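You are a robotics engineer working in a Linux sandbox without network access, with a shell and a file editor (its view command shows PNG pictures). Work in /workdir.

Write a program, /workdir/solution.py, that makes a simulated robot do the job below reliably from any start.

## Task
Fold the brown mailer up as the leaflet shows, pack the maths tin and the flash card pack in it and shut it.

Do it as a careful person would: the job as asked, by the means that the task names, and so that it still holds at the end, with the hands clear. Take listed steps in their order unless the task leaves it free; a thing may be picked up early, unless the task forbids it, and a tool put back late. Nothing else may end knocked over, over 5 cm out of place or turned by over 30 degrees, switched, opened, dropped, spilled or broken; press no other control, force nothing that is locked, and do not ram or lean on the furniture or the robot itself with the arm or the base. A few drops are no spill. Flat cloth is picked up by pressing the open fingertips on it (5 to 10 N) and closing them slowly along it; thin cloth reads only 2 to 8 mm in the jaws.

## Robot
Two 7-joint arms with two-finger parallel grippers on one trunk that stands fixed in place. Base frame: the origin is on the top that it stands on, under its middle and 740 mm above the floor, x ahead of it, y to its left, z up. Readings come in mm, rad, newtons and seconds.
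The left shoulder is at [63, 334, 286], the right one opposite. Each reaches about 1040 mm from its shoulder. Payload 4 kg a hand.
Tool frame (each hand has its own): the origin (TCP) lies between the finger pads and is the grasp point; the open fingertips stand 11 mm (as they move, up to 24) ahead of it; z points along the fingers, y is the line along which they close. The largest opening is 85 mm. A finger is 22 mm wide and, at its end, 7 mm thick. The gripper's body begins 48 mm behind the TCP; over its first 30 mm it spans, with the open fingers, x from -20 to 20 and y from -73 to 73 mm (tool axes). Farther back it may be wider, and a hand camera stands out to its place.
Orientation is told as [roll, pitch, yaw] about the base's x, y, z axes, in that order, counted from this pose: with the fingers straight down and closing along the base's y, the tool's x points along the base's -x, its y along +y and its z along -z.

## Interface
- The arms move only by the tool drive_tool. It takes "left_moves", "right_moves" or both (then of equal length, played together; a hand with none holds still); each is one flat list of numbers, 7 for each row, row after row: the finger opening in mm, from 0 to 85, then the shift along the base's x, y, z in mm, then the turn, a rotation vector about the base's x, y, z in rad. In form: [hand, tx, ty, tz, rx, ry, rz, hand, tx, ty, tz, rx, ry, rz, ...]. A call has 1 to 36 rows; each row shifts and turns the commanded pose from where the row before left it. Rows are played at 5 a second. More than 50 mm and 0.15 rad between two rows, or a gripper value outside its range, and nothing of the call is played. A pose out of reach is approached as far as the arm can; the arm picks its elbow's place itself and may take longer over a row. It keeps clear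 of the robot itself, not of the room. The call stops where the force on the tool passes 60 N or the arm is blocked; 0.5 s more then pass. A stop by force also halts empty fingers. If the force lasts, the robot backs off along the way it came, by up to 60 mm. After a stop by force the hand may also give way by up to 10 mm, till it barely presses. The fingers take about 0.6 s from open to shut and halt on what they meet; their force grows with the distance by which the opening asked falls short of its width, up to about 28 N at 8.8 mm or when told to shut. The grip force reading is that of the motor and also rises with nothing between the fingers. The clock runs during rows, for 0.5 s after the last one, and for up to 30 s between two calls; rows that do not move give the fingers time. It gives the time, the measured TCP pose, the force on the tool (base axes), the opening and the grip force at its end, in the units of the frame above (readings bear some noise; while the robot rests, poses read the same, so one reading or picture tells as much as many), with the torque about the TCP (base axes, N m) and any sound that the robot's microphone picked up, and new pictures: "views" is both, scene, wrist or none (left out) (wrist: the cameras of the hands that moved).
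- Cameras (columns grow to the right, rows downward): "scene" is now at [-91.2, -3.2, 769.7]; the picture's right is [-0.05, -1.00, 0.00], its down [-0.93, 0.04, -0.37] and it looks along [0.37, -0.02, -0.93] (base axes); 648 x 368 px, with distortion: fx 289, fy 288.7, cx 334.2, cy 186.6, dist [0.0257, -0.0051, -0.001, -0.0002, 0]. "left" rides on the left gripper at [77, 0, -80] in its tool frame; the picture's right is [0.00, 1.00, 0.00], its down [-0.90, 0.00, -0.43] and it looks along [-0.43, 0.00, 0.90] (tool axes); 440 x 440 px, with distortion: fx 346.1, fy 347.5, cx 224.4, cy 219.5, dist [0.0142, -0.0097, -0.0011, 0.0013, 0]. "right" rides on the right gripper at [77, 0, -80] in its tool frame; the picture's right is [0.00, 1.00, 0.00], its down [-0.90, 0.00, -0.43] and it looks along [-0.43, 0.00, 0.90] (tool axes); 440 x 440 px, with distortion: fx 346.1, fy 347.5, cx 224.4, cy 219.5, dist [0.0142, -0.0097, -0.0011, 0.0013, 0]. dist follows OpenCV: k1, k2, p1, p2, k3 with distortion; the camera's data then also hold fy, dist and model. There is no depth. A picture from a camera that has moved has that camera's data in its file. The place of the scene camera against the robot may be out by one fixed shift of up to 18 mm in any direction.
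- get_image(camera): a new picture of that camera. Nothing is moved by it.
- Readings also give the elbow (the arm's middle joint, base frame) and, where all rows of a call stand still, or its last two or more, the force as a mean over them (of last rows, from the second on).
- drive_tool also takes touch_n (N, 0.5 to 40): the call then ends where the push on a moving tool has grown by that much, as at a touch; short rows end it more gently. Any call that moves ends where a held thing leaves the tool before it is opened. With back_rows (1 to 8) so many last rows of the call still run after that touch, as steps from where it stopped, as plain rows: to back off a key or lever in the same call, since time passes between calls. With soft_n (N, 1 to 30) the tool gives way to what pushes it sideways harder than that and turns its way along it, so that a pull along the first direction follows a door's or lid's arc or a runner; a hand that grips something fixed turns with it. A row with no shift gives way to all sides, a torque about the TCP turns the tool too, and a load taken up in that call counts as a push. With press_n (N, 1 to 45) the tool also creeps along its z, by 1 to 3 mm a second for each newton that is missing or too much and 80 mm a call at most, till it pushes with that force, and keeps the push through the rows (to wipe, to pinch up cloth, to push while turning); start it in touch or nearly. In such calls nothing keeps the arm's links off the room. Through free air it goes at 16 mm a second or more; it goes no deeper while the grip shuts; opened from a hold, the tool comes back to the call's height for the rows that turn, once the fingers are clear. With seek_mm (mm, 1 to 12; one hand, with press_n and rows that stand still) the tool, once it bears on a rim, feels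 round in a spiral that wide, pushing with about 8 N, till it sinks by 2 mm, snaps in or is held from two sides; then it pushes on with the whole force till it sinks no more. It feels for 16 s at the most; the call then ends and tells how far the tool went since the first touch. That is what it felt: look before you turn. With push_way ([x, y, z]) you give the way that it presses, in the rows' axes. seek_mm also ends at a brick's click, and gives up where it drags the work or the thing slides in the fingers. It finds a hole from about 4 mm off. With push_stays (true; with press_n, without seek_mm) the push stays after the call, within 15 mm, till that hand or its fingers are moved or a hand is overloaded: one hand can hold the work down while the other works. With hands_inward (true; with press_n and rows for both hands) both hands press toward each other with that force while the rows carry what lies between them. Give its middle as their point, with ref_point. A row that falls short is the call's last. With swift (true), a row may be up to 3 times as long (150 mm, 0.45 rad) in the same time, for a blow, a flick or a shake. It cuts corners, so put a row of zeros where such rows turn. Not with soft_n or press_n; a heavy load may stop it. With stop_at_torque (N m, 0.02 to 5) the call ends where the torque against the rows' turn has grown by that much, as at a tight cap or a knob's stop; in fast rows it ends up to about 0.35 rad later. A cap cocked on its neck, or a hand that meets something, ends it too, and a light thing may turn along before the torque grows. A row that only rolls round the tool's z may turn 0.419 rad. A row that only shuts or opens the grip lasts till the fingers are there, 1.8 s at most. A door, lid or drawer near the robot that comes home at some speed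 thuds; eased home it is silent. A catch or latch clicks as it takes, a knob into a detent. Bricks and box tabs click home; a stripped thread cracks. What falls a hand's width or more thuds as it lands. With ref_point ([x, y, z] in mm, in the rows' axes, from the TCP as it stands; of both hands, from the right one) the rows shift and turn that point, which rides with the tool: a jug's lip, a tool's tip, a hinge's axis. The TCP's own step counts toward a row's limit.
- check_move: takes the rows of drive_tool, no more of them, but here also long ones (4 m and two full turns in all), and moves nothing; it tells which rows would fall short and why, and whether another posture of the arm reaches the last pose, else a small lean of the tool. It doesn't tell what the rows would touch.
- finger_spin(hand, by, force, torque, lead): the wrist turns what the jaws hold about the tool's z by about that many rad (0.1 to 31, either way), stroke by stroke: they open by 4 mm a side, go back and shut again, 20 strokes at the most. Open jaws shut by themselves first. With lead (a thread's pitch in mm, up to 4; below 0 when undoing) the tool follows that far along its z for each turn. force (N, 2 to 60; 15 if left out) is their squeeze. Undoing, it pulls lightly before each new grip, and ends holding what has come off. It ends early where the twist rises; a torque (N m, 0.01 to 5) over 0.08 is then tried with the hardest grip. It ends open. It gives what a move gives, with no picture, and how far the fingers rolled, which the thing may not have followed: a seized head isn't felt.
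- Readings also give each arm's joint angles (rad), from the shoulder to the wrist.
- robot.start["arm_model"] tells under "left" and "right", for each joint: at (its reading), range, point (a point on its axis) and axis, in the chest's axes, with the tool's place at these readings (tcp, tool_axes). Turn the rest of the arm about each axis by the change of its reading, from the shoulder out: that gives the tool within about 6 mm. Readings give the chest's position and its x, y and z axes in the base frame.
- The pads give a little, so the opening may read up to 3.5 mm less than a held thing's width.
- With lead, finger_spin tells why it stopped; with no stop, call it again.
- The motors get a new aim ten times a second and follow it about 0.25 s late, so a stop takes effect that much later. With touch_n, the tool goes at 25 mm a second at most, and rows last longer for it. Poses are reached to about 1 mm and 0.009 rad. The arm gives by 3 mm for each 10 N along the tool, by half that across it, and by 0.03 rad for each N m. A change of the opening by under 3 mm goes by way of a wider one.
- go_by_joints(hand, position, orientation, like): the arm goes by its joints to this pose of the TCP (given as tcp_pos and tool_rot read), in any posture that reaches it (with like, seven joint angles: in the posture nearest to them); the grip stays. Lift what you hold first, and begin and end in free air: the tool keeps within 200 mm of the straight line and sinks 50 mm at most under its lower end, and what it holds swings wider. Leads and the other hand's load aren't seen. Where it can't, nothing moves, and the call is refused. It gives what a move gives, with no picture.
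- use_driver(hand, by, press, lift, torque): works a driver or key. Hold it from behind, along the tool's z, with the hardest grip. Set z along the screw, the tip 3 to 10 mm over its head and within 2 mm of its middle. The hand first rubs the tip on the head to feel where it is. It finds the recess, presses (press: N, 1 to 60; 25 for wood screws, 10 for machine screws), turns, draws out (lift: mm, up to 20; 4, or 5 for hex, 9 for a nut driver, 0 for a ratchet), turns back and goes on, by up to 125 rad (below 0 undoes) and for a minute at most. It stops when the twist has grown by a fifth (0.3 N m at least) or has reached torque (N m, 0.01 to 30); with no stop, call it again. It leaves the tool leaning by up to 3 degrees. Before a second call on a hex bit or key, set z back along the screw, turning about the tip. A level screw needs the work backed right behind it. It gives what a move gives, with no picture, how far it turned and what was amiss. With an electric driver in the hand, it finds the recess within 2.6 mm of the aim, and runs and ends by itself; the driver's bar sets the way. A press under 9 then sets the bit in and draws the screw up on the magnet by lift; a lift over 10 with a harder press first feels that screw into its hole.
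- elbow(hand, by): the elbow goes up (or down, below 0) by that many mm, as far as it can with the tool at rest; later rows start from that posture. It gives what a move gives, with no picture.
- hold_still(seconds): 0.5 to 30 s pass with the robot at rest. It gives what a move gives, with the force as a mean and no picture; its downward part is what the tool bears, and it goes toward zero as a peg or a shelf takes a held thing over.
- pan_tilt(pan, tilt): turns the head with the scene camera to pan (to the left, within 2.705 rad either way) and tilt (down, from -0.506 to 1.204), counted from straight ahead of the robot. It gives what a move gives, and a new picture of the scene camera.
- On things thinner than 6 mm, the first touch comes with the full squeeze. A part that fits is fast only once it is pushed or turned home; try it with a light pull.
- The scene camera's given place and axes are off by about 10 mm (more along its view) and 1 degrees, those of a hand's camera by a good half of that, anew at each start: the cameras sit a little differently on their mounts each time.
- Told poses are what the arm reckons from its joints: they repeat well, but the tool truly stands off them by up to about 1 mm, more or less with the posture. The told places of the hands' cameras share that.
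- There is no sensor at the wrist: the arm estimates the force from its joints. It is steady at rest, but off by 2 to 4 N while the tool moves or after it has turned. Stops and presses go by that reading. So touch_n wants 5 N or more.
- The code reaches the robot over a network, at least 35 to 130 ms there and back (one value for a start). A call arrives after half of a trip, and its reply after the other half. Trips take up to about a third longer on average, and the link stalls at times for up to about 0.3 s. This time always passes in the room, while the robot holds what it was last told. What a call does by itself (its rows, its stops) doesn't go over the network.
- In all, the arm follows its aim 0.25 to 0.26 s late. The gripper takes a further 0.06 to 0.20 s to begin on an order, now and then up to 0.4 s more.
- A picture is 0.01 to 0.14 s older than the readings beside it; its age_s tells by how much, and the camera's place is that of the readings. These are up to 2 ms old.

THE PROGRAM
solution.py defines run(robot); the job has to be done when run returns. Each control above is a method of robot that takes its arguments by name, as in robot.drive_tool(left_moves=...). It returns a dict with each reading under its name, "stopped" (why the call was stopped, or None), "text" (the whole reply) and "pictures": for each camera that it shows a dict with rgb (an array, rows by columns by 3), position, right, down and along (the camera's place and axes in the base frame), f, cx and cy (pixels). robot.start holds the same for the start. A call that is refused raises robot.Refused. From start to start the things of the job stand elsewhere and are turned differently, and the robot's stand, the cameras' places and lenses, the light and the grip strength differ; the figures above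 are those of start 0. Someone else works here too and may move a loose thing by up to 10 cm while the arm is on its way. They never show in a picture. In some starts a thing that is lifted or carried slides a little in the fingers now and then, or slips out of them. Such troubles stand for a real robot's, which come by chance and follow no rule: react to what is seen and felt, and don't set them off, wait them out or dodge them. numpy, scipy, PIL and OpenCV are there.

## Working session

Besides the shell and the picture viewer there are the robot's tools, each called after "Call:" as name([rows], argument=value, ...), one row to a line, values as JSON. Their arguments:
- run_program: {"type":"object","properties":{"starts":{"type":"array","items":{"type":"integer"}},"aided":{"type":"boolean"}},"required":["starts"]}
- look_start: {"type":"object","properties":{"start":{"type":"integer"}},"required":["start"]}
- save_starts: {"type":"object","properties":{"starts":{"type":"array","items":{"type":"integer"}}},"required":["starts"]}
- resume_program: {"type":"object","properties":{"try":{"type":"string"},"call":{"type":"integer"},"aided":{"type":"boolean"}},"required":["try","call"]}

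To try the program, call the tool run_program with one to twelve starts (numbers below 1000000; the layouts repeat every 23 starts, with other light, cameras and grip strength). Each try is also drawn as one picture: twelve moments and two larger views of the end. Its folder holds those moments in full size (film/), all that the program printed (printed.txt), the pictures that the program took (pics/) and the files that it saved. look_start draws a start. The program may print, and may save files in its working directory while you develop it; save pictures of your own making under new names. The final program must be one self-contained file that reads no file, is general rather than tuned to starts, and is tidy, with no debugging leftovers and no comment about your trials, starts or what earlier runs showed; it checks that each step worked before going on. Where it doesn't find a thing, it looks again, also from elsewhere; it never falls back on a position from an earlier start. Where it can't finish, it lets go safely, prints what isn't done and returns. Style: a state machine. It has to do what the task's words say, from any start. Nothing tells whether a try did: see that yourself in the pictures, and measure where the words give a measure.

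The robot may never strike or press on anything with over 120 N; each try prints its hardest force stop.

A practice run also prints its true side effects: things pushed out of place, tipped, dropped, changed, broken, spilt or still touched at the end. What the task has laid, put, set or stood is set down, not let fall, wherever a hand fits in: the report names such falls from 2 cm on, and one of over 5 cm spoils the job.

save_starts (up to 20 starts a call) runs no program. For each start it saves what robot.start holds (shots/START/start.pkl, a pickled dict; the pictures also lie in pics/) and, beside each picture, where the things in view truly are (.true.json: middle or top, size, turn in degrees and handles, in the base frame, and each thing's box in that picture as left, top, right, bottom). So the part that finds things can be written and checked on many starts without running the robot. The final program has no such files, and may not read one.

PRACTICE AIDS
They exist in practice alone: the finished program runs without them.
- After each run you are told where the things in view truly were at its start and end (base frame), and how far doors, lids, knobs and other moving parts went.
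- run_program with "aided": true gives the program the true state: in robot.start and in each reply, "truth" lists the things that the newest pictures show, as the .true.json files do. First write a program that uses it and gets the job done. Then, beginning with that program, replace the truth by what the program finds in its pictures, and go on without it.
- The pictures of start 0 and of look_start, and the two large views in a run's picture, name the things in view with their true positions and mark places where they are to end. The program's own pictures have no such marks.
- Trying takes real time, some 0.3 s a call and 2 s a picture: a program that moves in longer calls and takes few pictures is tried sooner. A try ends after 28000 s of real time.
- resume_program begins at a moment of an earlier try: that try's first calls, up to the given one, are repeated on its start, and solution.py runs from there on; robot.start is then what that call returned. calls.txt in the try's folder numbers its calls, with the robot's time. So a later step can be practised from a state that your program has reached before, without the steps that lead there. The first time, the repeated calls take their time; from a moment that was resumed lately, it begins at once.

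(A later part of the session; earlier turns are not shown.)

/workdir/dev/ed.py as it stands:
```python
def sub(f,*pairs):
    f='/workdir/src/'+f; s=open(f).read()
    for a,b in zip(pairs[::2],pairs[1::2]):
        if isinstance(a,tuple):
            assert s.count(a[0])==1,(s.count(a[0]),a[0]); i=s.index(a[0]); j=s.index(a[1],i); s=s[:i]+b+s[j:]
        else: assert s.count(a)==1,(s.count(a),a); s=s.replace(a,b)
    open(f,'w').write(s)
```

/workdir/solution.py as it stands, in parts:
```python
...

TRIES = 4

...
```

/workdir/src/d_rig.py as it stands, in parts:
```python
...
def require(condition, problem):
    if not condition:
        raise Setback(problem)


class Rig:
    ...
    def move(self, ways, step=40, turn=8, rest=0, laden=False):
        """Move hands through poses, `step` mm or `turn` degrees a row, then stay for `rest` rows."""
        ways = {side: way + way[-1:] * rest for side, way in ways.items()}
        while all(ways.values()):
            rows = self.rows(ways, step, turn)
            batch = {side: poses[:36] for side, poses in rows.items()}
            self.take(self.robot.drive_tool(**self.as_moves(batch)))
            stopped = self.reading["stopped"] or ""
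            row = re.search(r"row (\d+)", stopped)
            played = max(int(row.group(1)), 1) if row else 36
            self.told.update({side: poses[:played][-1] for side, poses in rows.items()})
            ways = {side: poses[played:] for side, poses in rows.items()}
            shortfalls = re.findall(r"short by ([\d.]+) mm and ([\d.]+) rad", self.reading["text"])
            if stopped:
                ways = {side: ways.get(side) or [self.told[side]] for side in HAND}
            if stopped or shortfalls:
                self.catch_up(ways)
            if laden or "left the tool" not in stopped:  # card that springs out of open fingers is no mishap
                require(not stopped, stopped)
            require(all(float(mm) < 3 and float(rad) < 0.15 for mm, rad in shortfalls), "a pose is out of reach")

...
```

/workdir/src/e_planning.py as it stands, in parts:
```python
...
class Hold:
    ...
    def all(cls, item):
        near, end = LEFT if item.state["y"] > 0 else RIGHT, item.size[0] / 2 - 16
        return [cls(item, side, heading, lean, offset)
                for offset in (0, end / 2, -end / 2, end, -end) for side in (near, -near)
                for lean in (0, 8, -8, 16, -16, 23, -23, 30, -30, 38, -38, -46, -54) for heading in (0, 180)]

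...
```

```bash
cd /workdir; sed -n 312,545p src/f_job.py
```

```text
                    for area in (swept, self.mailer.slabs())))

    def raise_front(self):
        """One hand holds the base down; the other scoops the front wall up with its fingertips."""
        rig = self.rig
        self.stand_ready(LEFT, RIGHT)
        box = self.look(LEFT, RIGHT, check=["front"])
        if self.folds["front"] > 37:
            return
        side = LEFT if box.origin[1] > -10 else RIGHT

        def press(spot, z):
            return eased(box.hand([*spot, z], aim(-90 * side, -90 * side, 14), 0), -side)

        def scoop(finger, out, z, yaw, roll, lean):
            axes = about(Z, -side * yaw) @ about(Y, lean) @ about(X, -side * roll) @ aim(0)
            place = [HALF_DEPTH + out, side * (12 - 33.5 * finger), z]
            return eased(box.hand(place, axes, 60, (-11, 33.5 * side * finger)), side)

        def arc(angle, radius=51):
            return scoop(-1, radius * cos(angle), radius * sin(angle), 0, 0, 35)

        scooping = np.vstack([TRUNK, hand_balls(scoop(1, 56, 0, 4, 4, -1)), hand_balls(arc(102))])
        spot = max(((u, v * side) for u in (-5, 5, 15) for v in (-30, 10, 50, -60, -85)),
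                   key=lambda spot: min(8, *(gap(hand_balls(press(spot, z)), others)
                                             for z, others in ((0, scooping), (50, TRUNK), (100, TRUNK)))))
        rig.go(-side, press(spot, 100), press(spot, 12))
        before, box = box, self.look()
        require(np.linalg.norm(box.origin - before.origin) < 15, "the mailer has been moved")
        rig.go(-side, press(spot, -3), step=4, rest=2)
        rig.go(-side, press(spot, -3 - 0.3 * np.clip(28 - rig.force(-side)[2], 0, 15)))
        rig.go(side, scoop(1, 72, 80, 4, -0.7, -1))
        box = self.look(side)
        # The first finger wedges the edge up, so that the second gets under it.
        rig.go(side, *(scoop(1, 72, z, 4, -0.7, -1) for z in (30, 6)))
        over_edge = scoop(1, 72, 0, 4, -0.7, -1).place[0] > self.table.edge
        rig.go(side, *(scoop(1, out, 0.5 if over_edge else -1, 4, -0.7, -1) for out in (70, 56)), step=3, rest=1)
        rig.go(side, scoop(1, 55.5, 6, 4, 5, -1), scoop(1, 54, 12, 4, 10, -1), scoop(1, 54, 12, 0, 10, -1),
               *(scoop(-1, 54 - lean / 8, 0.3 + 22 * sin(lean), -4, 10 - lean / 3.5, lean) for lean in range(0, 36, 7)),
               step=4, turn=4.2)
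        rig.go(side, arc(30), step=4)
        rig.go(side, *map(arc, (45, 60, 75, 90, 102, 80, 60, 45, 35)), arc(30, 90), arc(50, 150), step=12)
        rig.go(-side, press(spot, 110))
        self.stand_ready(LEFT, RIGHT)
        self.folds["front"] = 46
        self.look(LEFT, RIGHT, check=["front"])
        require(self.folds["front"] > 37, "the front wall has not come up")

    def raise_back(self):
        """The right hand gets under the lid and creases the back wall well past upright."""
        rig = self.rig
        self.stand_ready(RIGHT)
        box = self.hold_front(LEFT, "back")
        held, flat = rig.told[LEFT], self.folds["back"] < 20

        def under(angle, radius, v, lean):
            place = [-HALF_DEPTH - radius * cos(angle) - 8 * sin(angle), v, radius * sin(angle) + 3 - 5 * cos(angle)]
            return eased(box.hand(place, aim(50, -130, lean), 0), RIGHT)

        def outside(distance, ahead, height):
            return under(0, 170, -75, 61).moved(distance * about(Z, box.yaw - 130) @ X + [ahead, 0, height])

        rig.move({LEFT: [tipped(box, held, RIGHT, 11 * flat)],
                  RIGHT: [outside(60, 60, 90), outside(55, 0, 24)]}, turn=7)
        rig.go(RIGHT, outside(0, 0, 24), step=15)
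        if flat:
            def press(z):
                return box.hand([20, 40, z], aim(-90, 0, 12), 0)

            free = with_front(box, held, -40).grip(50)
            rig.go(LEFT, held, with_front(box, held, -20), free.grip(0), free, free, free.moved(-60 * free.axes[:, 2]),
                   step=20, turn=6)
            self.holder, self.folds["front"] = None, 48
            rig.go(LEFT, press(90), press(20))
            rig.go(LEFT, press(-3), step=5)
            rig.go(RIGHT, under(30, 170, -75, 68), under(60, 170, -70, 66), under(90, 160, -55, 60), step=20)
            rig.go(RIGHT, under(60, 170, -70, 66), under(25, 170, -75, 68), step=25)
            rig.go(LEFT, press(90))
            self.folds["back"] = 33
            self.look(check=["back"])
            require(self.folds["back"] >= 20, "the back wall has stayed flat")
            box = self.hold_front(LEFT, "back")
            held = rig.told[LEFT]
        rig.go(RIGHT, under(60, 150, -70, 66), under(80, 110, -45, 60), under(95, 52, 0, 56), step=20)
        # The left hand leans the front wall out of the lid's way and back.
        for stroke, rest in ((((115, 50, 30), (140, 36, 48)), 20),
                             (((120, 48, 35), (100, 56, 15), (80, 62, 0), (62, 66, 0)), 0)):
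            rig.move({LEFT: [with_front(box, held, -away) for _, _, away in stroke],
                      RIGHT: [under(angle, 52, 0, lean) for angle, lean, _ in stroke]}, step=10, turn=6, rest=rest)
        self.folds["back"] = 68
        rig.go(RIGHT, box.hand([-150, -200, 60], aim(50, -130, 65), 0),
               box.hand([-100, -280, 160], aim(0, -105, 30), 0))
        self.stand_ready(RIGHT)
        self.look(RIGHT, check=["back"])
        require(self.mailer.state["back"] > 55, "the back wall has sprung back")

    def fold_ears(self, side):
        """Push both ears of one side in past square with the shut fingers."""
        rig = self.rig
        if self.holder == side:
            self.slide(side, "handover")
        box = self.hold_front(-side, ("ears", side))
        ears = {("front ear", side): HALF_DEPTH, ("back ear", side): -75}
        self.doubts = list(ears)
        for name, u in ears.items():
            def push(angle, radius=42, above=0):
                swivel = np.clip((angle - 30) / 60, 0, 1) * (u < 0)  # keeps the hand off the lid's wing
                heading = side * (90 - 45 * swivel)
                place = [u - np.sign(u) * radius * sin(angle), side * (101 + radius * cos(angle)),
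                         28 + 1.2 * (abs(u) - HALF_DEPTH) * max(sin(angle), 0) + above]
                return eased(box.hand(place, aim(heading, heading, 38 - 12 * swivel), 0), side)

            if self.folds[name] < 65:
                rig.go(side, push(-25, 110, 50), push(-30, 80), push(-45))
                rig.go(side, *map(push, (0, 30, 60, 90, 115, 135)), step=12, rest=9)
                self.folds[name] = 82
                rig.go(side, *map(push, (115, 90, 60, 35)), push(30, 90), step=15)
        rig.go(side, eased(box.hand([30, 230 * side, 110], aim(90 * side, 90 * side, 30), 0), side))
        self.stand_ready(side)
        self.look(side, check=ears)
        require(min(self.folds[name] for name in ears) >= 65, "an ear has sprung back")

    def raise_side(self, side):
        """Tip the mailer, get the shut fingers under one side flap and crease it upward."""
        rig, wall = self.rig, ("outer", side)
        box = self.mailer.frame if self.holder == -side else self.hold_front(-side, ("ears", side))
        held, self.doubts = rig.told[-side], [wall]

        def under(out, z):
            return eased(box.hand([0, side * (HALF_WIDTH + out), z], aim(90 * side, 90 * side, 42), 0), side)

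        def arc(angle, radius=102):
            return under(radius * cos(angle), radius * sin(angle))

        rig.go(side, under(170, 70))
        rig.move({-side: [tipped(box, held, side, 8)], side: [under(165, 10)]}, turn=3.5)
        rig.go(side, under(106, 10), step=15)
        rig.go(-side, held, step=15, turn=3)
        rig.go(side, *map(arc, (20, 40, 60, 80)), step=15, rest=6)
        self.folds[wall] = 38
        rig.go(side, arc(60), arc(35), arc(25, 160), under(165, 140), step=20)
        self.stand_ready(side)
        self.look(side, check=[wall])
        require(self.folds[wall] > 25, "a side wall has stayed flat")

    def rolled(self, side):
        return self.folds["outer", side] > 76

    def roll_wall(self, side):
        """Roll a side wall over its ears and press it down till its two tabs click into their slots."""
        rig, self.doubts = self.rig, [wall_shapes(side)]
        box = self.hold_front(side, ("roll", side))
        self.hold_ears_down(-side, box)
        box = self.look(check=["back"])
        require(self.mailer.state["back"] > 78, "the back wall is not held upright")
        rig.grip(side, 40)
        rig.go(side, rig.told[side].raised(100), box.hand([40, 200 * side, 170], aim(45 * side), 40))
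        if self.rolled(side):
            rig.go(side, eased(side_grip(box, side, -62, 140, 0, 80), side), side_grip(box, side, -62, 80, 0, 80))
            rig.go(side, side_grip(box, side, -62, 24, 0, 80), side_grip(box, side, -33, 18, -2, 36), step=10)
        else:
            self.wipe_over(side, box)
        self.squeeze(side, box)
        self.folds.update({**wall_shapes(side)[-1], "front": 86, ("front ear", side): 90, ("back ear", side): 90})
        box = self.look(side, check=self.doubts)
        require(self.rolled(side), "a side wall has come undone")
        self.press_wall(side, box, 0)
        require(rig.clicks >= 2 * sum(map(self.rolled, HAND)), "the tabs have not clicked home")
        self.holder = None
        rig.move({s: [rig.told[s].moved(box.axes @ shift) for shift in ((5, 0, 60), (40, 0, 110))] for s in HAND})
        self.stand_ready(LEFT, RIGHT)

    def hold_ears_down(self, side, box):
        """Keep the front and back walls upright, so that their ears leave room for the wall that goes over them."""
        rig, back = self.rig, np.clip(self.mailer.state["back"], 66, 80)

        def on_ears(angle, above=0, ahead=0):
            rear = 35 * sin(angle) - 58 * cos(angle) - HALF_DEPTH
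            place = [(35.5 + rear) / 2 + ahead, 108 * side, 35 * cos(angle) + 58 * sin(angle) - 2 + above]
            return box.hand(place, aim(90 * side), min(28.5 - rear, 85))

        rig.go(side, on_ears(back, 105, 40))
        if self.rolled(side):
            self.press_wall(side, box, 90 * side)
        else:
            rig.go(side, on_ears(back, 75), on_ears(back, 14))
            rig.go(side, *map(on_ears, np.linspace(back, 88, 3)), step=3)
        self.folds["back"] = 85

    def press_wall(self, side, box, heading):
        for heights, step in (([100, 76], 30), ([60.5], 4)):
            self.rig.go(side, *(box.hand([5, 103 * side, z], aim(heading), 0) for z in heights), step=step)

    def wipe_over(self, side, box):
        """Stand a side wall up and wipe the inner wall down inside it."""
        rig = self.rig

        def way(*points):
            return [side_grip(box, side, *point) for point in points]

        if self.folds["top", side] < 35:
            raising = way((150, 130, 25, 20), (142, 20, 25, 20), (112, 24, 25, 20), (95, 60, 25, 50), (70, 88, 25, 50),
                          (40, 106, 25, 50), (10, 112, 25, 50))
            bending = way((-12, 104, 25, 50), (-28, 90, 22, 50))
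        else:  # creased already: the outer finger does the raising
            raising = way((70, 170, 40, 85), (40, 90, 55, 85), (0, 92, 55, 85), (-17, 107, 55, 85), (-32, 115, 55, 85))
            bending = way((-48, 117, 55, 85), (-48, 92, 38, 68))
        rig.go(side, *(eased(pose, side) for pose in raising[:2]))
        rig.go(side, *(eased(pose, side) for pose in raising[2:]), step=15)
        rig.go(side, *bending, *way((-38, 68, 18, 48), (-36, 52, 12, 42), (-34, 36, 6, 38), (-33, 16, -2, 36)),
               step=6, turn=4)

    def squeeze(self, side, box):
        """Lift the tabs across the floor to their slots; leaning the shut fingers inward then draws them down."""
        rig = self.rig
        for point in ((-27, 18, -2, 29), (-20, 21, 1, 22), (-13, 23, 4, 14)):
            rig.go(side, side_grip(box, side, *point), step=4, turn=1.5, rest=1)
        for _ in range(6):
            rig.go(side, side_grip(box, side, -3, 22, 2, 0), rest=3)
            if rig.width(side) > 11.5:  # the tabs have stuck on the floor
                rig.go(side, *(side_grip(box, side, -3, 22, lean, 0) for lean in (8, 8, 2)), turn=2, rest=2)
            require(rig.width(side) > 6, "an inner wall has not come down over the ears")
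            if rig.width(side) < 11.5:
                rig.go(side, side_grip(box, side, -3, 22, -9, 0), turn=2.5, rest=2)
            opening = max(rig.width(side) + 3.5, 14)
            rig.grip(side, opening)
            rig.go(side, side_grip(box, side, 4 - opening, 22, 2, opening))
            if rig.clicks >= 2 + 2 * self.rolled(-side):
                break
        rig.go(side, side_grip(box, side, -46, 26, 0, 85), rest=2)
        rig.go(side, rig.told[side].raised(95), step=25)

    def obstacles(self, item, side, fixed):
        """What a hand has to keep clear of, with the other arm at rest."""
```

```bash
cd /workdir; cat src/z_dev.py; cat dev/x_foot.py; cat dev/mk.py; cat dev/last.sh
```

```text
# ---- practice harness
import pickle, sys, os, copy, time
np.set_printoptions(precision=1,suppress=True,linewidth=200)
def log(*a):
    with open('log.txt','a') as f: print(*a,file=f)
ii=lambda v:','.join(str(round(x)) for x in v)
TN={'front':'front wall','back':'back wall','lid':'lid','tuck':'tuck flap'}
for s_,n_ in ((1,'right'),(-1,'left')):
    for k_,m_ in (('front ear',)*2,('back ear',)*2,('outer','outer wall'),('top','wall top'),('inner','inner wall'),('wing','lid wing')): TN[k_,s_]=n_+' '+m_
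short=lambda k:k if isinstance(k,str) else ''.join(w[0] for w in k[0].split())+' LR'[k[1]]
class Spy:
    def __init__(s,robot): s.r=robot; s.start=robot.start; s.Refused=robot.Refused; s.n=0; s.truth={}; s.views=[]; s.last={}
    def __getattr__(s,name):
        def call(**k):
            s.n+=1; f=sys._getframe(1)
            while f and not isinstance(f.f_locals.get('self'),Job): f=f.f_back
            where=f'{f.f_code.co_name}:{f.f_lineno}' if f else ''
            try: r=getattr(s.r,name)(**k)
            except s.Refused as e: log(s.n,'!! refused',name,where,e); raise
            for t in r.get('truth') or []:
                if t['name'] in ('maths tin','flash card pack'):
                    c=[*t['centre'],t['yaw'],t['tilt']]; o=s.last.setdefault(t['name'],c)
                    if np.abs(np.subtract(c,o)).max()>1.5: log(s.n,'MOVED',where,t['name'][:5],ii(o),'>',ii(c)); s.last[t['name']]=c
            if name=='get_image': s.truth.update({t['name']:t for t in r.get('truth') or []})
            elif name=='check_move': log(s.n,'.',where,r['text'][:200])
            else:
                hs=[h for h in ('left','right') if h+'_moves' in k or k.get('hand')==h]
                log(s.n,'.',r['clock'],name[:2],where,*[f"{h[0]} p {ii(r[h+'_tcp_pos'])} F {ii(r[h+'_contact_force'])} w {r[h+'_width']} q {ii(np.degrees(r[h+'_joint angles']))}" for h in hs],r.get('heard') or '')
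                if r['stopped'] or 'out of reach' in r['text']: log(s.n,'!!',where,(r['stopped'] or [l for l in r['text'].split('\n') if 'out of reach' in l][0])[:200 if 'left the tool' not in r['text'] else 62])
            return r
        return call
def spy_on(job):
    spy=job.rig.robot; view,look,spot=job.rig.view,job.look,job.spot
    def view2(c):
        v=view(c); v.rec=(c,dict(v.picture,rgb=cv2.imencode('.png',v.picture['rgb'])[1]),np.vstack([TRUNK,*map(job.rig.arm_balls,HAND)])); spy.views.append(v); return v
    def look2(*a,**k):
        spy.views=[]; spy.truth={}; before=copy.deepcopy((job.mailer.state,job.folds)); t0=time.process_time()
        try: return look(*a,**k)
        finally:
            S=job.mailer.state; m=spy.truth.get('brown mailer'); T={k:spy.truth.get('brown mailer '+n,{}).get('now') for k,n in TN.items()}
            pickle.dump(([v.rec for v in spy.views],{n:vars(c) for n,c in job.rig.cameras.items()},before,list(k.get('check',())),S,spy.truth),open(f'look{spy.n:03d}.pkl','wb'))
            log(spy.n,'LOOK',len(spy.views),'%.2f'%SHARE[0],ii([S['x'],S['y'],S['yaw']]),('err '+ii([S['x']-m['centre'][0],S['y']-m['centre'][1],wrap(S['yaw']-m['yaw']+90)])+(' tilt %d'%m['tilt'] if m['tilt'] else '')) if m else '',
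                *[f"{short(k)}={S[k]:.0f}"+('' if T[k] is None else f'/{T[k]:.0f}') for k in TN if abs(S[k])>4 or abs(T[k] or 0)>4])
    def spot2(item,views,reach):
        before=dict(item.state); ok=spot(item,views,reach); S=item.state; t=spy.truth.get(item.name)
        pickle.dump(([v.rec for v in views],{n:vars(c) for n,c in job.rig.cameras.items()},before,(item.name,reach),S,spy.truth),open(f'spot{spy.n:03d}{item.name[0]}.pkl','wb'))
        log(spy.n,'SPOT',item.name[:5],ok,'%.2f'%SHARE[0],ii(S.values()),'err '+ii([*(item.frame.point([0,0,9])-t['centre']),wrap(S['yaw']-t['yaw'],180)])+' tilt %d'%t['tilt'] if t else ''); return ok
    move=job.rig.move
    def move2(ways,*a,**k):
        move(ways,*a,**k)
        for s in HAND:
            e=np.degrees(np.linalg.norm(job.rig.told[s].turn_to(job.rig.measured(s))))
            if e>2.5: log(spy.n,'. rot off',HAND[s],round(e,1))
    job.rig.move=move2
    slid=job.slid
    def slid2(item,side):
        r=None
        try: r=slid(item,side); return r
        finally:
            v=spy.views[-1]; t=spy.truth.get(item.name); S=item.state
            pickle.dump(([v.rec],{n:vars(c) for n,c in job.rig.cameras.items()},dict(S),(item.name,0),S,spy.truth),open(f'spot{spy.n:03d}{item.name[0]}.pkl','wb'))
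            log(spy.n,'SLID',item.name[:5],r,'%.2f'%(v.agreement(item)/(v.silhouette(item)>v.hidden).sum()),'true '+ii(item.frame.local(t['centre'])-[0,0,9])+' tilt %d'%t['tilt'] if t else '')
    job.rig.view,job.look,job.spot,job.slid=view2,look2,spot2,slid2
SHARE=[0]; fit0=fit
def fit(*a,**k): SHARE[0]=fit0(*a,**k); return SHARE[0]
def dump(job): return dict(m=job.mailer.state,i=[i.state for i in job.items],t=job.table and vars(job.table),c={n:vars(c) for n,c in job.rig.cameras.items()},told={s:vars(p) for s,p in job.rig.told.items()},clicks=job.rig.clicks,n=job.rig.robot.n,
    o={k:v for k,v in vars(job).items() if isinstance(v,(dict,int,float,type(None))) and k!='table'})
run0=run; Job0=Job; RESUME=None; STOP=None
def run(robot):
    spy=Spy(robot); init=Job.__init__; names=list(STATES); first=0
    def init2(job,r):
        init(job,r); spy_on(job)
        if RESUME:
            d=pickle.loads(RESUME[1]); job.mailer.state.update(d['m']); vars(job).update(d['o']); job.rig.clicks=d['clicks']; spy.n=d['n']
            for i,s in zip(job.items,d['i']): i.state.update(s)
            job.table=Table.__new__(Table); vars(job.table).update(d['t'])
            for n,c in d['c'].items(): vars(job.rig.cameras[n]).update(c)
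            job.rig.told={s:Pose(**p) for s,p in d['told'].items()}
    Job.__init__=init2
    for k,name in enumerate(names):
        def wrapped(job,k=k,name=name,step=STATES[name][0]):
            if (RESUME and k<RESUME[0]) or (STOP is not None and k>STOP): return
            log('==',k,name,'from call',spy.n,'t',job.rig.reading['clock'])
            if not os.path.exists(f'state{k}.pkl'): pickle.dump(dump(job),open(f'state{k}.pkl','wb'))
            step(job)
        STATES[name]=(wrapped,STATES[name][1])
    run0(spy)
def foot(job,side,tag):
    spy=job.rig.robot; spy.truth={}; spy.get_image(camera='scene'); spy.get_image(camera=HAND[side]); T=spy.truth
    try: o,tp,i=(T['brown mailer '+TN[k,side]]['now'] for k in ('outer','top','inner'))
    except KeyError: log('FOOT',tag,'unseen'); return
    log('FOOT',tag,f'o {o:.1f} t {tp:.1f} v {63*cos(o)+6.8*cos(o+tp)+60*cos(o+tp+i):.2f} z {63*sin(o)+6.8*sin(o+tp)+60*sin(o+tp+i):.2f}','w',job.rig.width(side),'F',ii(job.rig.force(side)),'cl',job.rig.clicks,*[f"{short(k)} {T.get('brown mailer '+TN[k],{}).get('now')}" for k in ('front','back')])
sq0=Job.squeeze
def squeeze(self,side,box):
    go=self.rig.go
    def go2(*a,**k): go(*a,**k); foot(self,side,a[-1].opening)
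    foot(self,side,'start'); self.rig.go=go2
    try: sq0(self,side,box)
    finally: self.rig.go=go
Job.squeeze=squeeze
"""mk.py [final] | [stop=K] [resume=runs/xxx:K] [extra=file]"""
import sys,glob,pickle
A=dict(a.split('=') if '=' in a else (a,1) for a in sys.argv[1:])
s=''.join(open(f).read() for f in sorted(glob.glob('/workdir/src/[a-y]_*.py')))
if 'final' not in A:
    s+=open('/workdir/src/z_dev.py').read()
    if 'stop' in A: s+=f"STOP={A['stop']}\n"
    if 'resume' in A:
        d,k=A['resume'].split(':'); b=open(f'/workdir/runs/{d}/state{k}.pkl','rb').read(); s+=f"RESUME=({k},{b!r})\n"; print('call',pickle.loads(b)['n'])
    if 'extra' in A: s+=open(A['extra']).read()
open('/workdir/solution.py','w').write(s); compile(s,'s','exec')
# last.sh [start] : the newest run's log without the plain moves
cd /workdir; N=$(ls -d runs/*|sort -V|tail -1|cut -d_ -f1); for d in ${N}_start${1:-*}; do echo "## $d"; cat $d/printed.txt | tail -12 | cut -c1-200; grep -v '^[0-9]* \. ' $d/log.txt | grep -E "${G:-.}" | cut -c1-${W:-220}; done
```

```bash
cd /workdir/dev; python3 - <<'E'
from ed import sub
sub('/workdir/src/d_rig.py','''            shortfalls = re.findall(r"short by ([\\d.]+) mm and ([\\d.]+) rad", self.reading["text"])
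''','''            short = any(float(mm) >= 3 or float(rad) >= 0.15
                        for mm, rad in re.findall(r"short by ([\\d.]+) mm and ([\\d.]+) rad", self.reading["text"]))
''','if stopped or shortfalls:','if stopped or short:',
'''require(all(float(mm) < 3 and float(rad) < 0.15 for mm, rad in shortfalls), "a pose is out of reach")''','''require(not short, "a pose is out of reach")''')
E
cat ed.py; sed -n 62,84p ../src/d_rig.py; python3 mk.py resume=065_start24:8 stop=8 extra=x_foot.py; grep -n -A45 '== 8' ../runs/065_start24/log.txt | cut -c1-190 | head -70
```

```text
def sub(f,*pairs):
    f='/workdir/src/'+f; s=open(f).read()
    for a,b in zip(pairs[::2],pairs[1::2]):
        if isinstance(a,tuple):
            assert s.count(a[0])==1,(s.count(a[0]),a[0]); i=s.index(a[0]); j=s.index(a[1],i); s=s[:i]+b+s[j:]
        else: assert s.count(a)==1,(s.count(a),a); s=s.replace(a,b)
    open(f,'w').write(s)
        return {side: poses[1:] for side, poses in rows.items()}

    def as_moves(self, rows):
        return {HAND[side] + "_moves": [float(number) for a, b in zip([self.told[side], *poses], poses)
                                        for number in (b.opening, *(b.place - a.place), *a.turn_to(b))]
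                for side, poses in rows.items()}

    def move(self, ways, step=40, turn=8, rest=0, laden=False):
        """Move hands through poses, `step` mm or `turn` degrees a row, then stay for `rest` rows."""
        ways = {side: way + way[-1:] * rest for side, way in ways.items()}
        while all(ways.values()):
            rows = self.rows(ways, step, turn)
            batch = {side: poses[:36] for side, poses in rows.items()}
            self.take(self.robot.drive_tool(**self.as_moves(batch)))
            stopped = self.reading["stopped"] or ""
            row = re.search(r"row (\d+)", stopped)
            played = max(int(row.group(1)), 1) if row else 36
            self.told.update({side: poses[:played][-1] for side, poses in rows.items()})
            ways = {side: poses[played:] for side, poses in rows.items()}
            shortfalls = re.findall(r"short by ([\d.]+) mm and ([\d.]+) rad", self.reading["text"])
            if stopped:
                ways = {side: ways.get(side) or [self.told[side]] for side in HAND}
            if stopped or shortfalls:
call 130
118:== 8 roll the right wall from call 130 t 271.3
119-131 . 273.9 dr slide:933 r p 314,-69,55 F -1,-2,4 w 3.3 q 40,31,1,125,-20,23,-96 
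120-133 LOOK 2 0.97 228,-10,15 err -1,0,0 front=90/89 back=63/63 feL=82/85 beL=82/79 oL=38/38 feR=82/85 beR=81/79 oR=34/36
121-134 . 277.1 dr hold_ears_down:1188 l p 227,103,180 F -2,2,-1 w 85.1 q 68,7,15,126,-2,47,-156 
122-135 . 279.2 dr hold_ears_down:1192 l p 188,91,89 F -2,0,0 w 85.1 q 70,19,10,136,-7,25,-159 
123-136 . 282.6 dr hold_ears_down:1193 l p 201,94,77 F -1,1,9 w 64.0 q 66,21,9,136,-8,23,-155 
124-137 LOOK 1 1.00 228,-11,15 err -1,-1,0 front=91/90 back=81 feL=82/87 beL=82/79 oL=32/30 feR=82/86 beR=82/80 oR=36/34
125-138 . 284.8 dr roll_wall:1162 r p 314,-69,53 F -1,0,0 w 40.0 q 40,31,0,125,-21,22,-95 
126-139 . 287.9 dr roll_wall:1163 r p 320,-193,193 F 0,0,-1 w 40.0 q 32,7,5,123,-1,50,-56 
127-140 . 291.1 dr wipe_over:1214 r p 300,-271,38 F 0,-2,0 w 19.6 q -30,38,-21,137,-27,21,53 
128-141 . 294.5 dr wipe_over:1215 r p 268,-156,121 F -1,-3,-2 w 49.6 q -12,19,-28,139,-34,29,32 
129-142 . 299.6 dr wipe_over:1216 r p 252,-100,40 F 1,0,1 w 36.3 q 62,30,14,133,-17,19,-18 
130-143 . 300.6 dr squeeze:1223 r p 253,-103,42 F 0,-1,0 w 27.4 q 61,30,14,133,-17,19,-18 
131-144 . 302.3 dr squeeze:1223 r p 254,-107,44 F 0,2,0 w 22.6 q 54,29,9,135,-19,17,-13 
132-145 . 303.5 dr squeeze:1223 r p 256,-112,47 F 0,1,-1 w 13.3 q 46,28,3,136,-21,15,-8 
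133-146 . 304.9 dr squeeze:1225 r p 256,-114,44 F -1,3,1 w 9.6 q 53,29,9,136,-19,17,-12 
134-147 . 306.9 dr squeeze:1230 r p 255,-109,48 F 0,-6,6 w 12.6 q 70,30,21,131,-12,24,-24 
135-148 . 308.9 dr squeeze:1232 r p 256,-110,50 F 1,2,0 w 16.6 q 67,30,19,132,-13,23,-22 
136-148 !! squeeze:1232 right hand out of reach, approached as far as the arm can: row 1 (row 1: the arm can't take that pose from this posture; short by 0.0 mm and 0.07 rad)
137-149 . 309.9 dr squeeze:1233 r p 255,-111,41 F -2,2,0 w 16.6 q 52,29,7,136,-20,16,-11 
138-150 . 311.2 dr squeeze:1225 r p 256,-112,41 F -2,2,0 w 9.6 q 54,29,9,135,-19,16,-12 
139-151 . 313.4 dr squeeze:1230 r p 255,-108,43 F 0,-4,5 w 12.9 q 70,32,21,131,-13,24,-23 
140-152 . 315.5 dr squeeze:1232 r p 255,-108,45 F 0,1,0 w 16.3 q 68,31,20,131,-14,23,-22 
141-152 !! squeeze:1232 right hand out of reach, approached as far as the arm can: row 1 (row 1: the arm can't take that pose from this posture; short by 0.0 mm and 0.07 rad)
142-153 . 316.4 dr squeeze:1233 r p 255,-111,41 F 0,2,0 w 16.3 q 52,29,7,136,-20,15,-11 
143-154 . 318.5 dr squeeze:1225 r p 256,-113,41 F -1,1,0 w 9.6 q 54,29,9,135,-19,16,-12 
144-155 . 320.5 dr squeeze:1230 r p 255,-109,45 F 0,-6,5 w 12.6 q 70,31,21,131,-13,24,-23 
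145-156 . 322.7 dr squeeze:1232 r p 256,-108,47 F 0,2,-1 w 16.6 q 68,30,20,132,-14,23,-21 
146-156 !! squeeze:1232 right hand out of reach, approached as far as the arm can: row 1 (row 1: the arm can't take that pose from this posture; short by 0.0 mm and 0.052 rad)
147-157 . 323.6 dr squeeze:1233 r p 255,-112,41 F -1,2,0 w 16.6 q 52,29,8,136,-20,15,-10 
148-158 . 325.0 dr squeeze:1225 r p 254,-114,40 F -2,1,0 w 9.6 q 54,29,9,136,-20,16,-11 
149-159 . 327.0 dr squeeze:1230 r p 254,-109,44 F 0,-6,5 w 12.9 q 71,32,22,131,-13,24,-23 
150-160 . 328.8 dr squeeze:1232 r p 254,-108,45 F 0,2,-1 w 17.0 q 68,31,20,132,-14,23,-21 
151-160 !! squeeze:1232 right hand out of reach, approached as far as the arm can: row 1 (row 1: the arm can't take that pose from this posture; short by 0.0 mm and 0.052 rad)
152-161 . 329.8 dr squeeze:1233 r p 256,-112,41 F 0,1,0 w 17.0 q 52,29,8,136,-21,16,-10 
153-162 . 331.2 dr squeeze:1225 r p 256,-113,40 F -1,2,0 w 9.6 q 54,29,9,136,-20,16,-11 
154-163 . 333.1 dr squeeze:1230 r p 255,-110,43 F 1,-6,5 w 13.3 q 71,32,22,131,-13,24,-23 
155-164 . 335.4 dr squeeze:1232 r p 256,-110,45 F 1,1,-2 w 17.8 q 69,31,21,132,-14,23,-21 
156-164 !! squeeze:1232 right hand out of reach, approached as far as the arm can: row 1 (row 1: the arm can't take that pose from this posture; short by 0.0 mm and 0.052 rad)
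157-165 . 336.2 dr squeeze:1233 r p 255,-110,41 F -1,1,0 w 17.8 q 53,29,9,135,-21,17,-10 
158-166 . 337.6 dr squeeze:1225 r p 255,-113,40 F -1,-1,-1 w 9.6 q 54,30,9,135,-20,17,-11 
159-167 . 339.6 dr squeeze:1230 r p 255,-108,44 F 1,-7,5 w 12.9 q 71,32,22,131,-14,24,-23 
160-168 . 341.4 dr squeeze:1232 r p 256,-107,46 F 1,1,1 w 17.0 q 69,31,21,131,-14,24,-21 
161-168 !! squeeze:1232 right hand out of reach, approached as far as the arm can: row 1 (row 1: the arm can't take that pose from this posture; short by 0.0 mm and 0.07 rad)
162-169 . 342.3 dr squeeze:1233 r p 254,-112,41 F 1,2,-1 w 17.0 q 52,29,8,136,-21,15,-10 
163-170 . 344.6 dr squeeze:1236 r p 255,-112,31 F 0,0,1 w 85.1 q 56,31,10,136,-21,14,-12 
--
175:== 8 roll the right wall from call 184 t 368.4
176-185 . 373.9 dr hold_front:945 r p 394,-55,99 F 1,0,0 w 45.9 q 26,58,-4,67,-14,94,-103 
177-186 LOOK 1 0.98 223,-22,16 err -2,1,0 front=50/53 back=69/70 feL=81/78 beL=82 oL=33/31 feR=90/82 beR=90/80 oR=48/50 tR=46/36 iR=53/65
178-187 . 377.4 dr hold_front:947 r p 344,-69,42 F 2,0,0 w 3.0 q 27,59,-4,80,-14,81,-100 
179-188 . 378.4 dr hold_front:956 r p 333,-72,51 F 1,0,0 w 3.0 q 29,47,-4,97,-14,62,-98 
180-189 . 379.8 dr slide:933 r p 340,-61,50 F 1,-1,0 w 3.0 q 29,48,-3,94,-15,64,-100 
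181-190 . 381.4 dr hold_front:959 r p 314,-68,55 F 2,0,2 w 3.0 q 37,31,-3,125,-15,22,-101 
182-192 LOOK 2 0.96 229,-11,15 err -1,1,0 front=91/90 back=65/65 feL=82/84 beL=82/74 oL=30/31 feR=90/87 beR=90/79 oR=48/49 tR=48/35 iR=54/64
183-193 . 384.6 dr hold_ears_down:1188 l p 230,101,181 F -1,1,1 w 84.7 q 58,7,5,125,-1,47,-157 
184-194 . 386.0 dr hold_ears_down:1192 l p 190,90,90 F -2,0,1 w 84.7 q 65,19,4,136,-3,26,-163 
185-195 . 388.8 dr hold_ears_down:1193 l p 202,93,78 F -5,0,9 w 63.3 q 63,21,6,136,-7,23,-156 
186-196 LOOK 1 0.97 229,-9,16 err -1,2,1 front=91/90 back=86/88 feL=82/84 beL=82/75 oL=29/18 feR=90/87 beR=90/85 oR=45/49 tR=46/35 iR=54/64
187-197 . 391.2 dr roll_wall:1162 r p 314,-68,55 F 0,0,-1 w 40.0 q 37,31,-3,125,-16,22,-100 
188-198 . 393.6 dr roll_wall:1163 r p 321,-190,192 F 0,1,-1 w 40.0 q 26,8,-1,122,0,50,-56 
189-199 . 396.9 dr wipe_over:1214 r p 278,-183,61 F 0,0,0 w 85.1 q -41,57,-30,132,-37,34,70 
190-200 . 398.9 dr wipe_over:1215 r p 258,-114,86 F 0,-3,-1 w 85.1 q -37,58,-43,139,-49,21,69 
191-201 . 403.7 dr wipe_over:1216 r p 254,-98,40 F 2,-3,4 w 36.3 q 65,31,19,133,-23,20,-12 
192-202 . 404.6 dr squeeze:1223 r p 254,-101,42 F 3,-4,0 w 27.8 q 65,30,19,133,-22,20,-12 
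193-203 . 406.4 dr squeeze:1223 r p 256,-103,45 F 0,1,0 w 22.9 q 59,29,14,134,-25,18,-7 
194-203 !! squeeze:1223 stopped in row 3 (right hand): the held thing left the tool; t
195-204 . 407.4 dr squeeze:1223 l p 203,92,79 F -2,1,10 w 63.3 q 64,21,7,136,-6,23,-157 r p 257,-104,45 F -1,2,-1 w 22.9 q 59,29,14,134,-24,18,-7 
196-205 . 408.6 dr squeeze:1223 r p 258,-108,47 F -2,3,-2 w 14.8 q 51,28,8,136,-27,16,-1 
197-206 . 410.0 dr squeeze:1225 r p 259,-110,44 F -2,5,-1 w 9.6 q 57,29,13,135,-25,18,-6 Traceback (most recent call last):
  File "<stdin>", line 2, in <module>
  File "/workdir/dev/ed.py", line 2, in sub
    f='/workdir/src/'+f; s=open(f).read()
                           ~~~~^^^
FileNotFoundError: [Errno 2] No such file or directory: '/workdir/src//workdir/src/d_rig.py'
```

```bash
cd /workdir/dev; python3 - <<'E'
from ed import sub
sub('d_rig.py','''            shortfalls = re.findall(r"short by ([\\d.]+) mm and ([\\d.]+) rad", self.reading["text"])
''','''            short = any(float(mm) >= 3 or float(rad) >= 0.15
                        for mm, rad in re.findall(r"short by ([\\d.]+) mm and ([\\d.]+) rad", self.reading["text"]))
''','if stopped or shortfalls:','if stopped or short:',
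'''require(all(float(mm) < 3 and float(rad) < 0.15 for mm, rad in shortfalls), "a pose is out of reach")''','''require(not short, "a pose is out of reach")''')
E
sed -i "s/for k in ('front','back')\])/for k in ('front','back',('front ear',side),('back ear',side))],'tilt',T.get('brown mailer',{}).get('tilt'),T.get('brown mailer',{}).get('centre'),T.get('brown mailer',{}).get('yaw'))/" x_foot.py
python3 mk.py resume=065_start24:8 stop=8 extra=x_foot.py; sed -i 's/^TRIES = 4/TRIES = 1/' ../solution.py
```

```text
call 130
```

Call:
resume_program(try="065_start24", call=130, aided=true)

```text
start 24: the program ran to its end; ended at 357 s after 103 calls; force stops 0; side effects: none; picture: runs/066_start24/film.png
truly, at the start (base frame, mm): brown mailer middle [222.0, -74.0, 2.0], turned 107.0 degrees; maths tin middle [261.0, -404.0, 9.0], turned -168.0 degrees; brown mailer inside top [218.0, -75.0, 3.0], turned 107.0 degrees; flash card pack middle [247.0, 367.0, 9.0], turned 128.0 degrees; brown mailer right front ear middle [275.0, 83.0, 2.0], turned to -0.0 degrees (shut 90.0, open 0.0); brown mailer front wall middle [315.0, -46.0, 2.0], turned to 0.0 degrees (shut 90.0, open 0.0); brown mailer left front ear middle [353.0, -175.0, 2.0], turned to -0.0 degrees (shut 90.0, open 0.0); brown mailer left inner wall middle [282.0, -274.0, 2.0], turned to 0.0 degrees (shut 90.0, open 0.0); brown mailer right outer wall middle [181.0, 60.0, 2.0], turned to 0.0 degrees (shut 90.0, open 0.0); brown mailer right wall top middle [171.0, 93.0, 2.0], turned to 0.0 degrees (shut 90.0, open 0.0); brown mailer left wall top middle [272.0, -241.0, 2.0], turned to 0.0 degrees (shut 90.0, open 0.0); brown mailer right inner wall middle [161.0, 126.0, 2.0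], turned to 0.0 degrees (shut 90.0, open 0.0); brown mailer left outer wall middle [262.0, -208.0, 2.0], turned to 0.0 degrees (shut 90.0, open 0.0)
truly, at the end (base frame, mm): brown mailer middle [225.0, -24.0, 2.0], turned 108.0 degrees; maths tin middle [261.0, -404.0, 9.0], turned -168.0 degrees; brown mailer inside top [221.0, -26.0, 3.0], turned 108.0 degrees; flash card pack middle [247.0, 367.0, 9.0], turned 128.0 degrees; brown mailer tuck flap middle [91.0, -68.0, 210.0], turned to -0.2 degrees (shut 90.0, open 0.0); brown mailer left lid wing middle [158.0, -173.0, 124.0], turned to 1.1 degrees (shut 90.0, open 0.0); brown mailer right lid wing middle [83.0, 57.0, 124.0], turned to 1.0 degrees (shut 90.0, open 0.0); brown mailer left inner wall middle [262.0, -141.0, 72.0], turned to 69.0 degrees (shut 90.0, open 0.0); brown mailer lid middle [121.0, -58.0, 122.0], turned to -0.1 degrees (shut 90.0, open 0.0); brown mailer left wall top middle [271.0, -166.0, 53.0], turned to 31.4 degrees (shut 90.0, open 0.0); brown mailer right inner wall middle [164.0, 161.0, 53.0], turned to 1.1 degrees (shut 90.0, open 0.0); brown mailer right front ear middle [249.0, 104.0, 43.0], turned to 70.8 degrees (shut 90.0, open 0.0); brown mailer left front ear middle [317.0, -109.0, 44.0], turned to 82.5 degrees (shut 90.0, open 0.0); brown mailer left back ear middle [212.0, -144.0, 40.0], turned to 79.5 degrees (shut 90.0, open 0.0); brown mailer right back ear middle [142.0, 70.0, 39.0], turned to 70.5 degrees (shut 90.0, open 0.0); brown mailer right wall top middle [173.0, 134.0, 35.0], turned to 1.1 degrees (shut 90.0, open 0.0)
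truly, parts that move: brown mailer right front ear turns from 90 (shut) to 0 (open) degrees: -0 at the start, -0 to 150.6 on the way, 70.8 at the end; brown mailer front wall turns from 90 (shut) to 0 (open) degrees: 0 at the start, 0 to 91 on the way, 52.6 at the end; brown mailer left front ear turns from 90 (shut) to 0 (open) degrees: -0 at the start, -0 to 151.4 on the way, 82.5 at the end; brown mailer left inner wall turns from 90 (shut) to 0 (open) degrees: 0 at the start, 0 to 121.5 on the way, 69 at the end; brown mailer right outer wall turns from 90 (shut) to 0 (open) degrees: 0 at the start, 0 to 81.8 on the way, 29.8 at the end; brown mailer right wall top turns from 90 (shut) to 0 (open) degrees: 0 at the start, 0 to 7.3 on the way, 1.1 at the end; brown mailer left wall top turns from 90 (shut) to 0 (open) degrees: 0 at the start, 0 to 62.5 on the way, 31.4 at the end; brown mailer right inner wall turns from 90 (shut) to 0 (open) degrees: 0 at the start, 0 to 6.5 on the way, 1.1 at the end
Could not roll the right wall: a side wall has come undone
Not done: roll the right wall, roll the left wall, pack the maths tin, pack the flash cards, fold the right wing, fold the left wing and the tuck flap, shut the lid
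```

```bash
cd /workdir; G='FOOT|!!' W=200 sh dev/last.sh | head -24; cat src/b_models.py | sed -n 1,75p
```

```text
## runs/066_start24
Could not roll the right wall: a side wall has come undone
Not done: roll the right wall, roll the left wall, pack the maths tin, pack the flash cards, fold the right wing, fold the left wing and the tuck flap, shut the lid
FOOT start o 88.8 t 58.2 v -31.25 z 13.04 w 37.7 F 1,2,1 cl 0 front 90.9 back None feR 89.6 beR 89.3 tilt 0 [228.0, -11.0, 2.0] 106.0
FOOT 29.0 o 89.0 t 57.7 v -26.57 z 10.90 w 29.2 F 1,3,-1 cl 0 front 90.6 back None feR 89.6 beR 89.4 tilt 0 [228.0, -12.0, 2.0] 106.0
FOOT 22.0 o 89.3 t 57.6 v -22.47 z 9.33 w 23.7 F -1,2,-1 cl 0 front 90.1 back None feR 89.6 beR 89.4 tilt 2 [228.0, -14.0, 4.0] 106.0
FOOT 14.0 o 90.0 t 59.3 v -11.81 z 6.77 w 14.4 F -1,1,-2 cl 0 front 90.1 back None feR 89.6 beR 89.7 tilt 2 [227.0, -14.0, 6.0] 106.0
FOOT 0.0 o 90.3 t 60.8 v -6.39 z 6.29 w 10.4 F -2,1,-3 cl 0 front 90.1 back None feR 89.9 beR 89.9 tilt 1 [228.0, -16.0, 4.0] 106.0
FOOT 0.0 o 90.4 t 62.5 v -6.39 z 6.10 w 11.5 F 0,-6,5 cl 0 front 90.1 back None feR 90.0 beR 90.0 tilt 3 [227.0, -13.0, 7.0] 106.0
160 !! go2:1593 right hand out of reach, approached as far as the arm can: row 1 (row 1: the arm can't take that pose from this posture; short by 0.0 mm and 0.07 rad)
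FOOT 15.0 o 90.2 t 56.8 v -11.05 z 6.92 w 15.5 F 0,2,-1 cl 0 front 90.1 back None feR 89.7 beR 89.8 tilt 3 [227.0, -14.0, 7.0] 106.0
FOOT 15.0 o 90.0 t 56.4 v -12.87 z 7.20 w 15.5 F -2,4,-2 cl 0 front 90.1 back None feR 89.6 beR 89.6 tilt 2 [227.0, -14.0, 4.0] 106.0
FOOT 0.0 o 90.4 t 59.4 v -6.42 z 6.42 w 12.9 F -1,2,0 cl 0 front 90.1 back None feR 89.9 beR 89.9 tilt 1 [228.0, -16.0, 3.0] 106.0
FOOT 0.0 o 90.3 t 61.1 v -6.40 z 6.25 w 13.3 F 2,-3,0 cl 0 front 90.1 back None feR 89.9 beR 89.9 tilt 1 [228.0, -15.0, 3.0] 107.0
FOOT 16.8 o 89.9 t 53.9 v -15.49 z 7.87 w 17.0 F 0,1,-1 cl 0 front 89.9 back None feR 89.6 beR 89.6 tilt 1 [228.0, -16.0, 3.0] 106.0
FOOT 16.8 o 89.8 t 53.8 v -16.80 z 8.16 w 17.8 F 2,-1,-1 cl 0 front None back None feR 89.6 beR 89.6 tilt 1 [227.0, -16.0, 3.0] 106.0
FOOT 0.0 o 90.4 t 56.7 v -7.93 z 6.72 w 11.8 F 0,-2,-4 cl 0 front 89.8 back None feR 90.0 beR 89.9 tilt 1 [227.0, -15.0, 3.0] 106.0
FOOT 0.0 o 90.4 t 60.3 v -6.37 z 6.33 w 13.3 F 0,-3,-3 cl 0 front 89.8 back None feR 89.9 beR 90.0 tilt 1 [227.0, -15.0, 3.0] 107.0
FOOT 16.8 o 89.8 t 54.1 v -16.31 z 8.03 w 16.6 F 0,1,2 cl 0 front 89.4 back None feR 89.6 beR 89.6 tilt 0 [226.0, -15.0, 2.0] 106.0
FOOT 16.8 o 89.7 t 54.3 v -17.03 z 8.18 w 17.0 F 0,-1,1 cl 0 front None back None feR 89.6 beR 89.6 tilt 0 [226.0, -15.0, 2.0] 106.0
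FOOT 0.0 o 90.4 t 56.5 v -7.81 z 6.74 w 11.5 F -2,2,4 cl 0 front 89.3 back None feR 90.0 beR 89.9 tilt 0 [226.0, -15.0, 2.0] 106.0
193 !! go2:1593 right hand out of reach, approached as far as the arm can: row 1 (row 1: the arm can't take that pose from this posture; short by 0.0 mm and 0.052 rad)
FOOT 15.0 o 90.0 t 58.0 v -11.93 z 6.92 w 15.2 F 0,2,0 cl 0 front 89.2 back None feR 89.6 beR 89.6 tilt 0 [226.0, -16.0, 2.0] 106.0
FOOT 15.0 o 89.8 t 57.1 v -14.03 z 7.33 w 15.2 F 1,0,0 cl 0 front 89.2 back None feR 89.6 beR 89.6 tilt 0 [226.0, -16.0, 2.0] 106.0


# ---------------------------------------------------------------- the things

HALF_DEPTH, HALF_WIDTH, WALL, CARD = 66.5, 108.2, 62.5, 3.0
LID_DEPTH, LID_HALF_WIDTH = 129.0, 96.7


def die_cut():
    """The flat blank: name -> (parent, way it leaves the parent, place of the crease, outline)."""
    def mirrored(half):
        return half + [(u, -v) for u, v in half[::-1]]

    def strip(*half):
        return list(half) + [(-u, v) for u, v in half[::-1]]

    panels = {
        "base": (None, X, 0, mirrored([(66.5, 108.2), (-66.5, 108.2)])),
        "front": ("base", X, 66.5, mirrored([(129.3, 105), (66.5, 105)])),
        "back": ("base", -X, 66.5, mirrored([(-66.5, 105), (-129, 105)])),
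        "lid": ("back", -X, 129, mirrored([(-129, 96.7), (-258, 96.7)])),
        "tuck": ("lid", -X, 258, mirrored([(-258, 92), (-301, 92), (-310, 88), (-314, 79)])),
    }
    ear = [(68, 105), (126, 105), (124, 143), (110, 167), (68, 167)]
    wing = [(-131, 96.7), (-141, 120), (-160, 139), (-186, 149), (-232, 149), (-251, 96.7)]
    for s in (LEFT, RIGHT):
        for name, parent, crease, outline in (
                ("front ear", "front", 105, ear),
                ("back ear", "back", 105, [(-u, v) for u, v in ear]),
                ("outer", "base", 108.2, strip((66.5, 108.2), (66.5, 171.2))),
                ("top", ("outer", s), 171.2, strip((63, 171.2), (63, 178))),
                ("inner", ("top", s), 178, strip((61, 178), (61, 238))),
                ("wing", "lid", 96.7, wing)):
            panels[name, s] = (parent, s * Y, crease, [(u, s * v) for u, v in outline])
    return panels


def slab(outline, thickness):
    """The lower and the upper face of a flat piece, both counter-clockwise."""
    outline = np.array(outline, np.float32)
    if cv2.contourArea(outline, oriented=True) < 0:
        outline = outline[::-1]
    return np.array([[(u, v, z) for u, v in outline] for z in (0, thickness)], float)


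class Thing:
    """Something made of convex slabs, placed by the numbers in `state`."""

    def __init__(self, folds=()):
        self.state = dict.fromkeys(["x", "y", "z", "yaw", "pitch", *folds], 0.0)

    @property
    def frame(self):
        state = self.state
        return Frame([state[key] for key in "xyz"], about(Z, state["yaw"]) @ about(Y, state["pitch"]))

    def put(self, frame):
        """Lay the thing level at a frame."""
        self.state.update(zip("xyz", frame.origin), yaw=frame.yaw, pitch=0.0)


class Mailer(Thing):
    PANELS = {name: (parent, np.cross(way, Z), way * crease + Z * CARD / 2, slab(outline, CARD))
              for name, (parent, way, crease, outline) in die_cut().items()}

    def __init__(self):
        super().__init__(self.PANELS)

    def frames(self):
        frames = {None: self.frame}
        for name, (parent, axis, crease, _) in self.PANELS.items():
            fold = about(axis, self.state[name])
            frames[name] = Frame(frames[parent].point(crease - fold @ crease), frames[parent].axes @ fold)
        return frames
```

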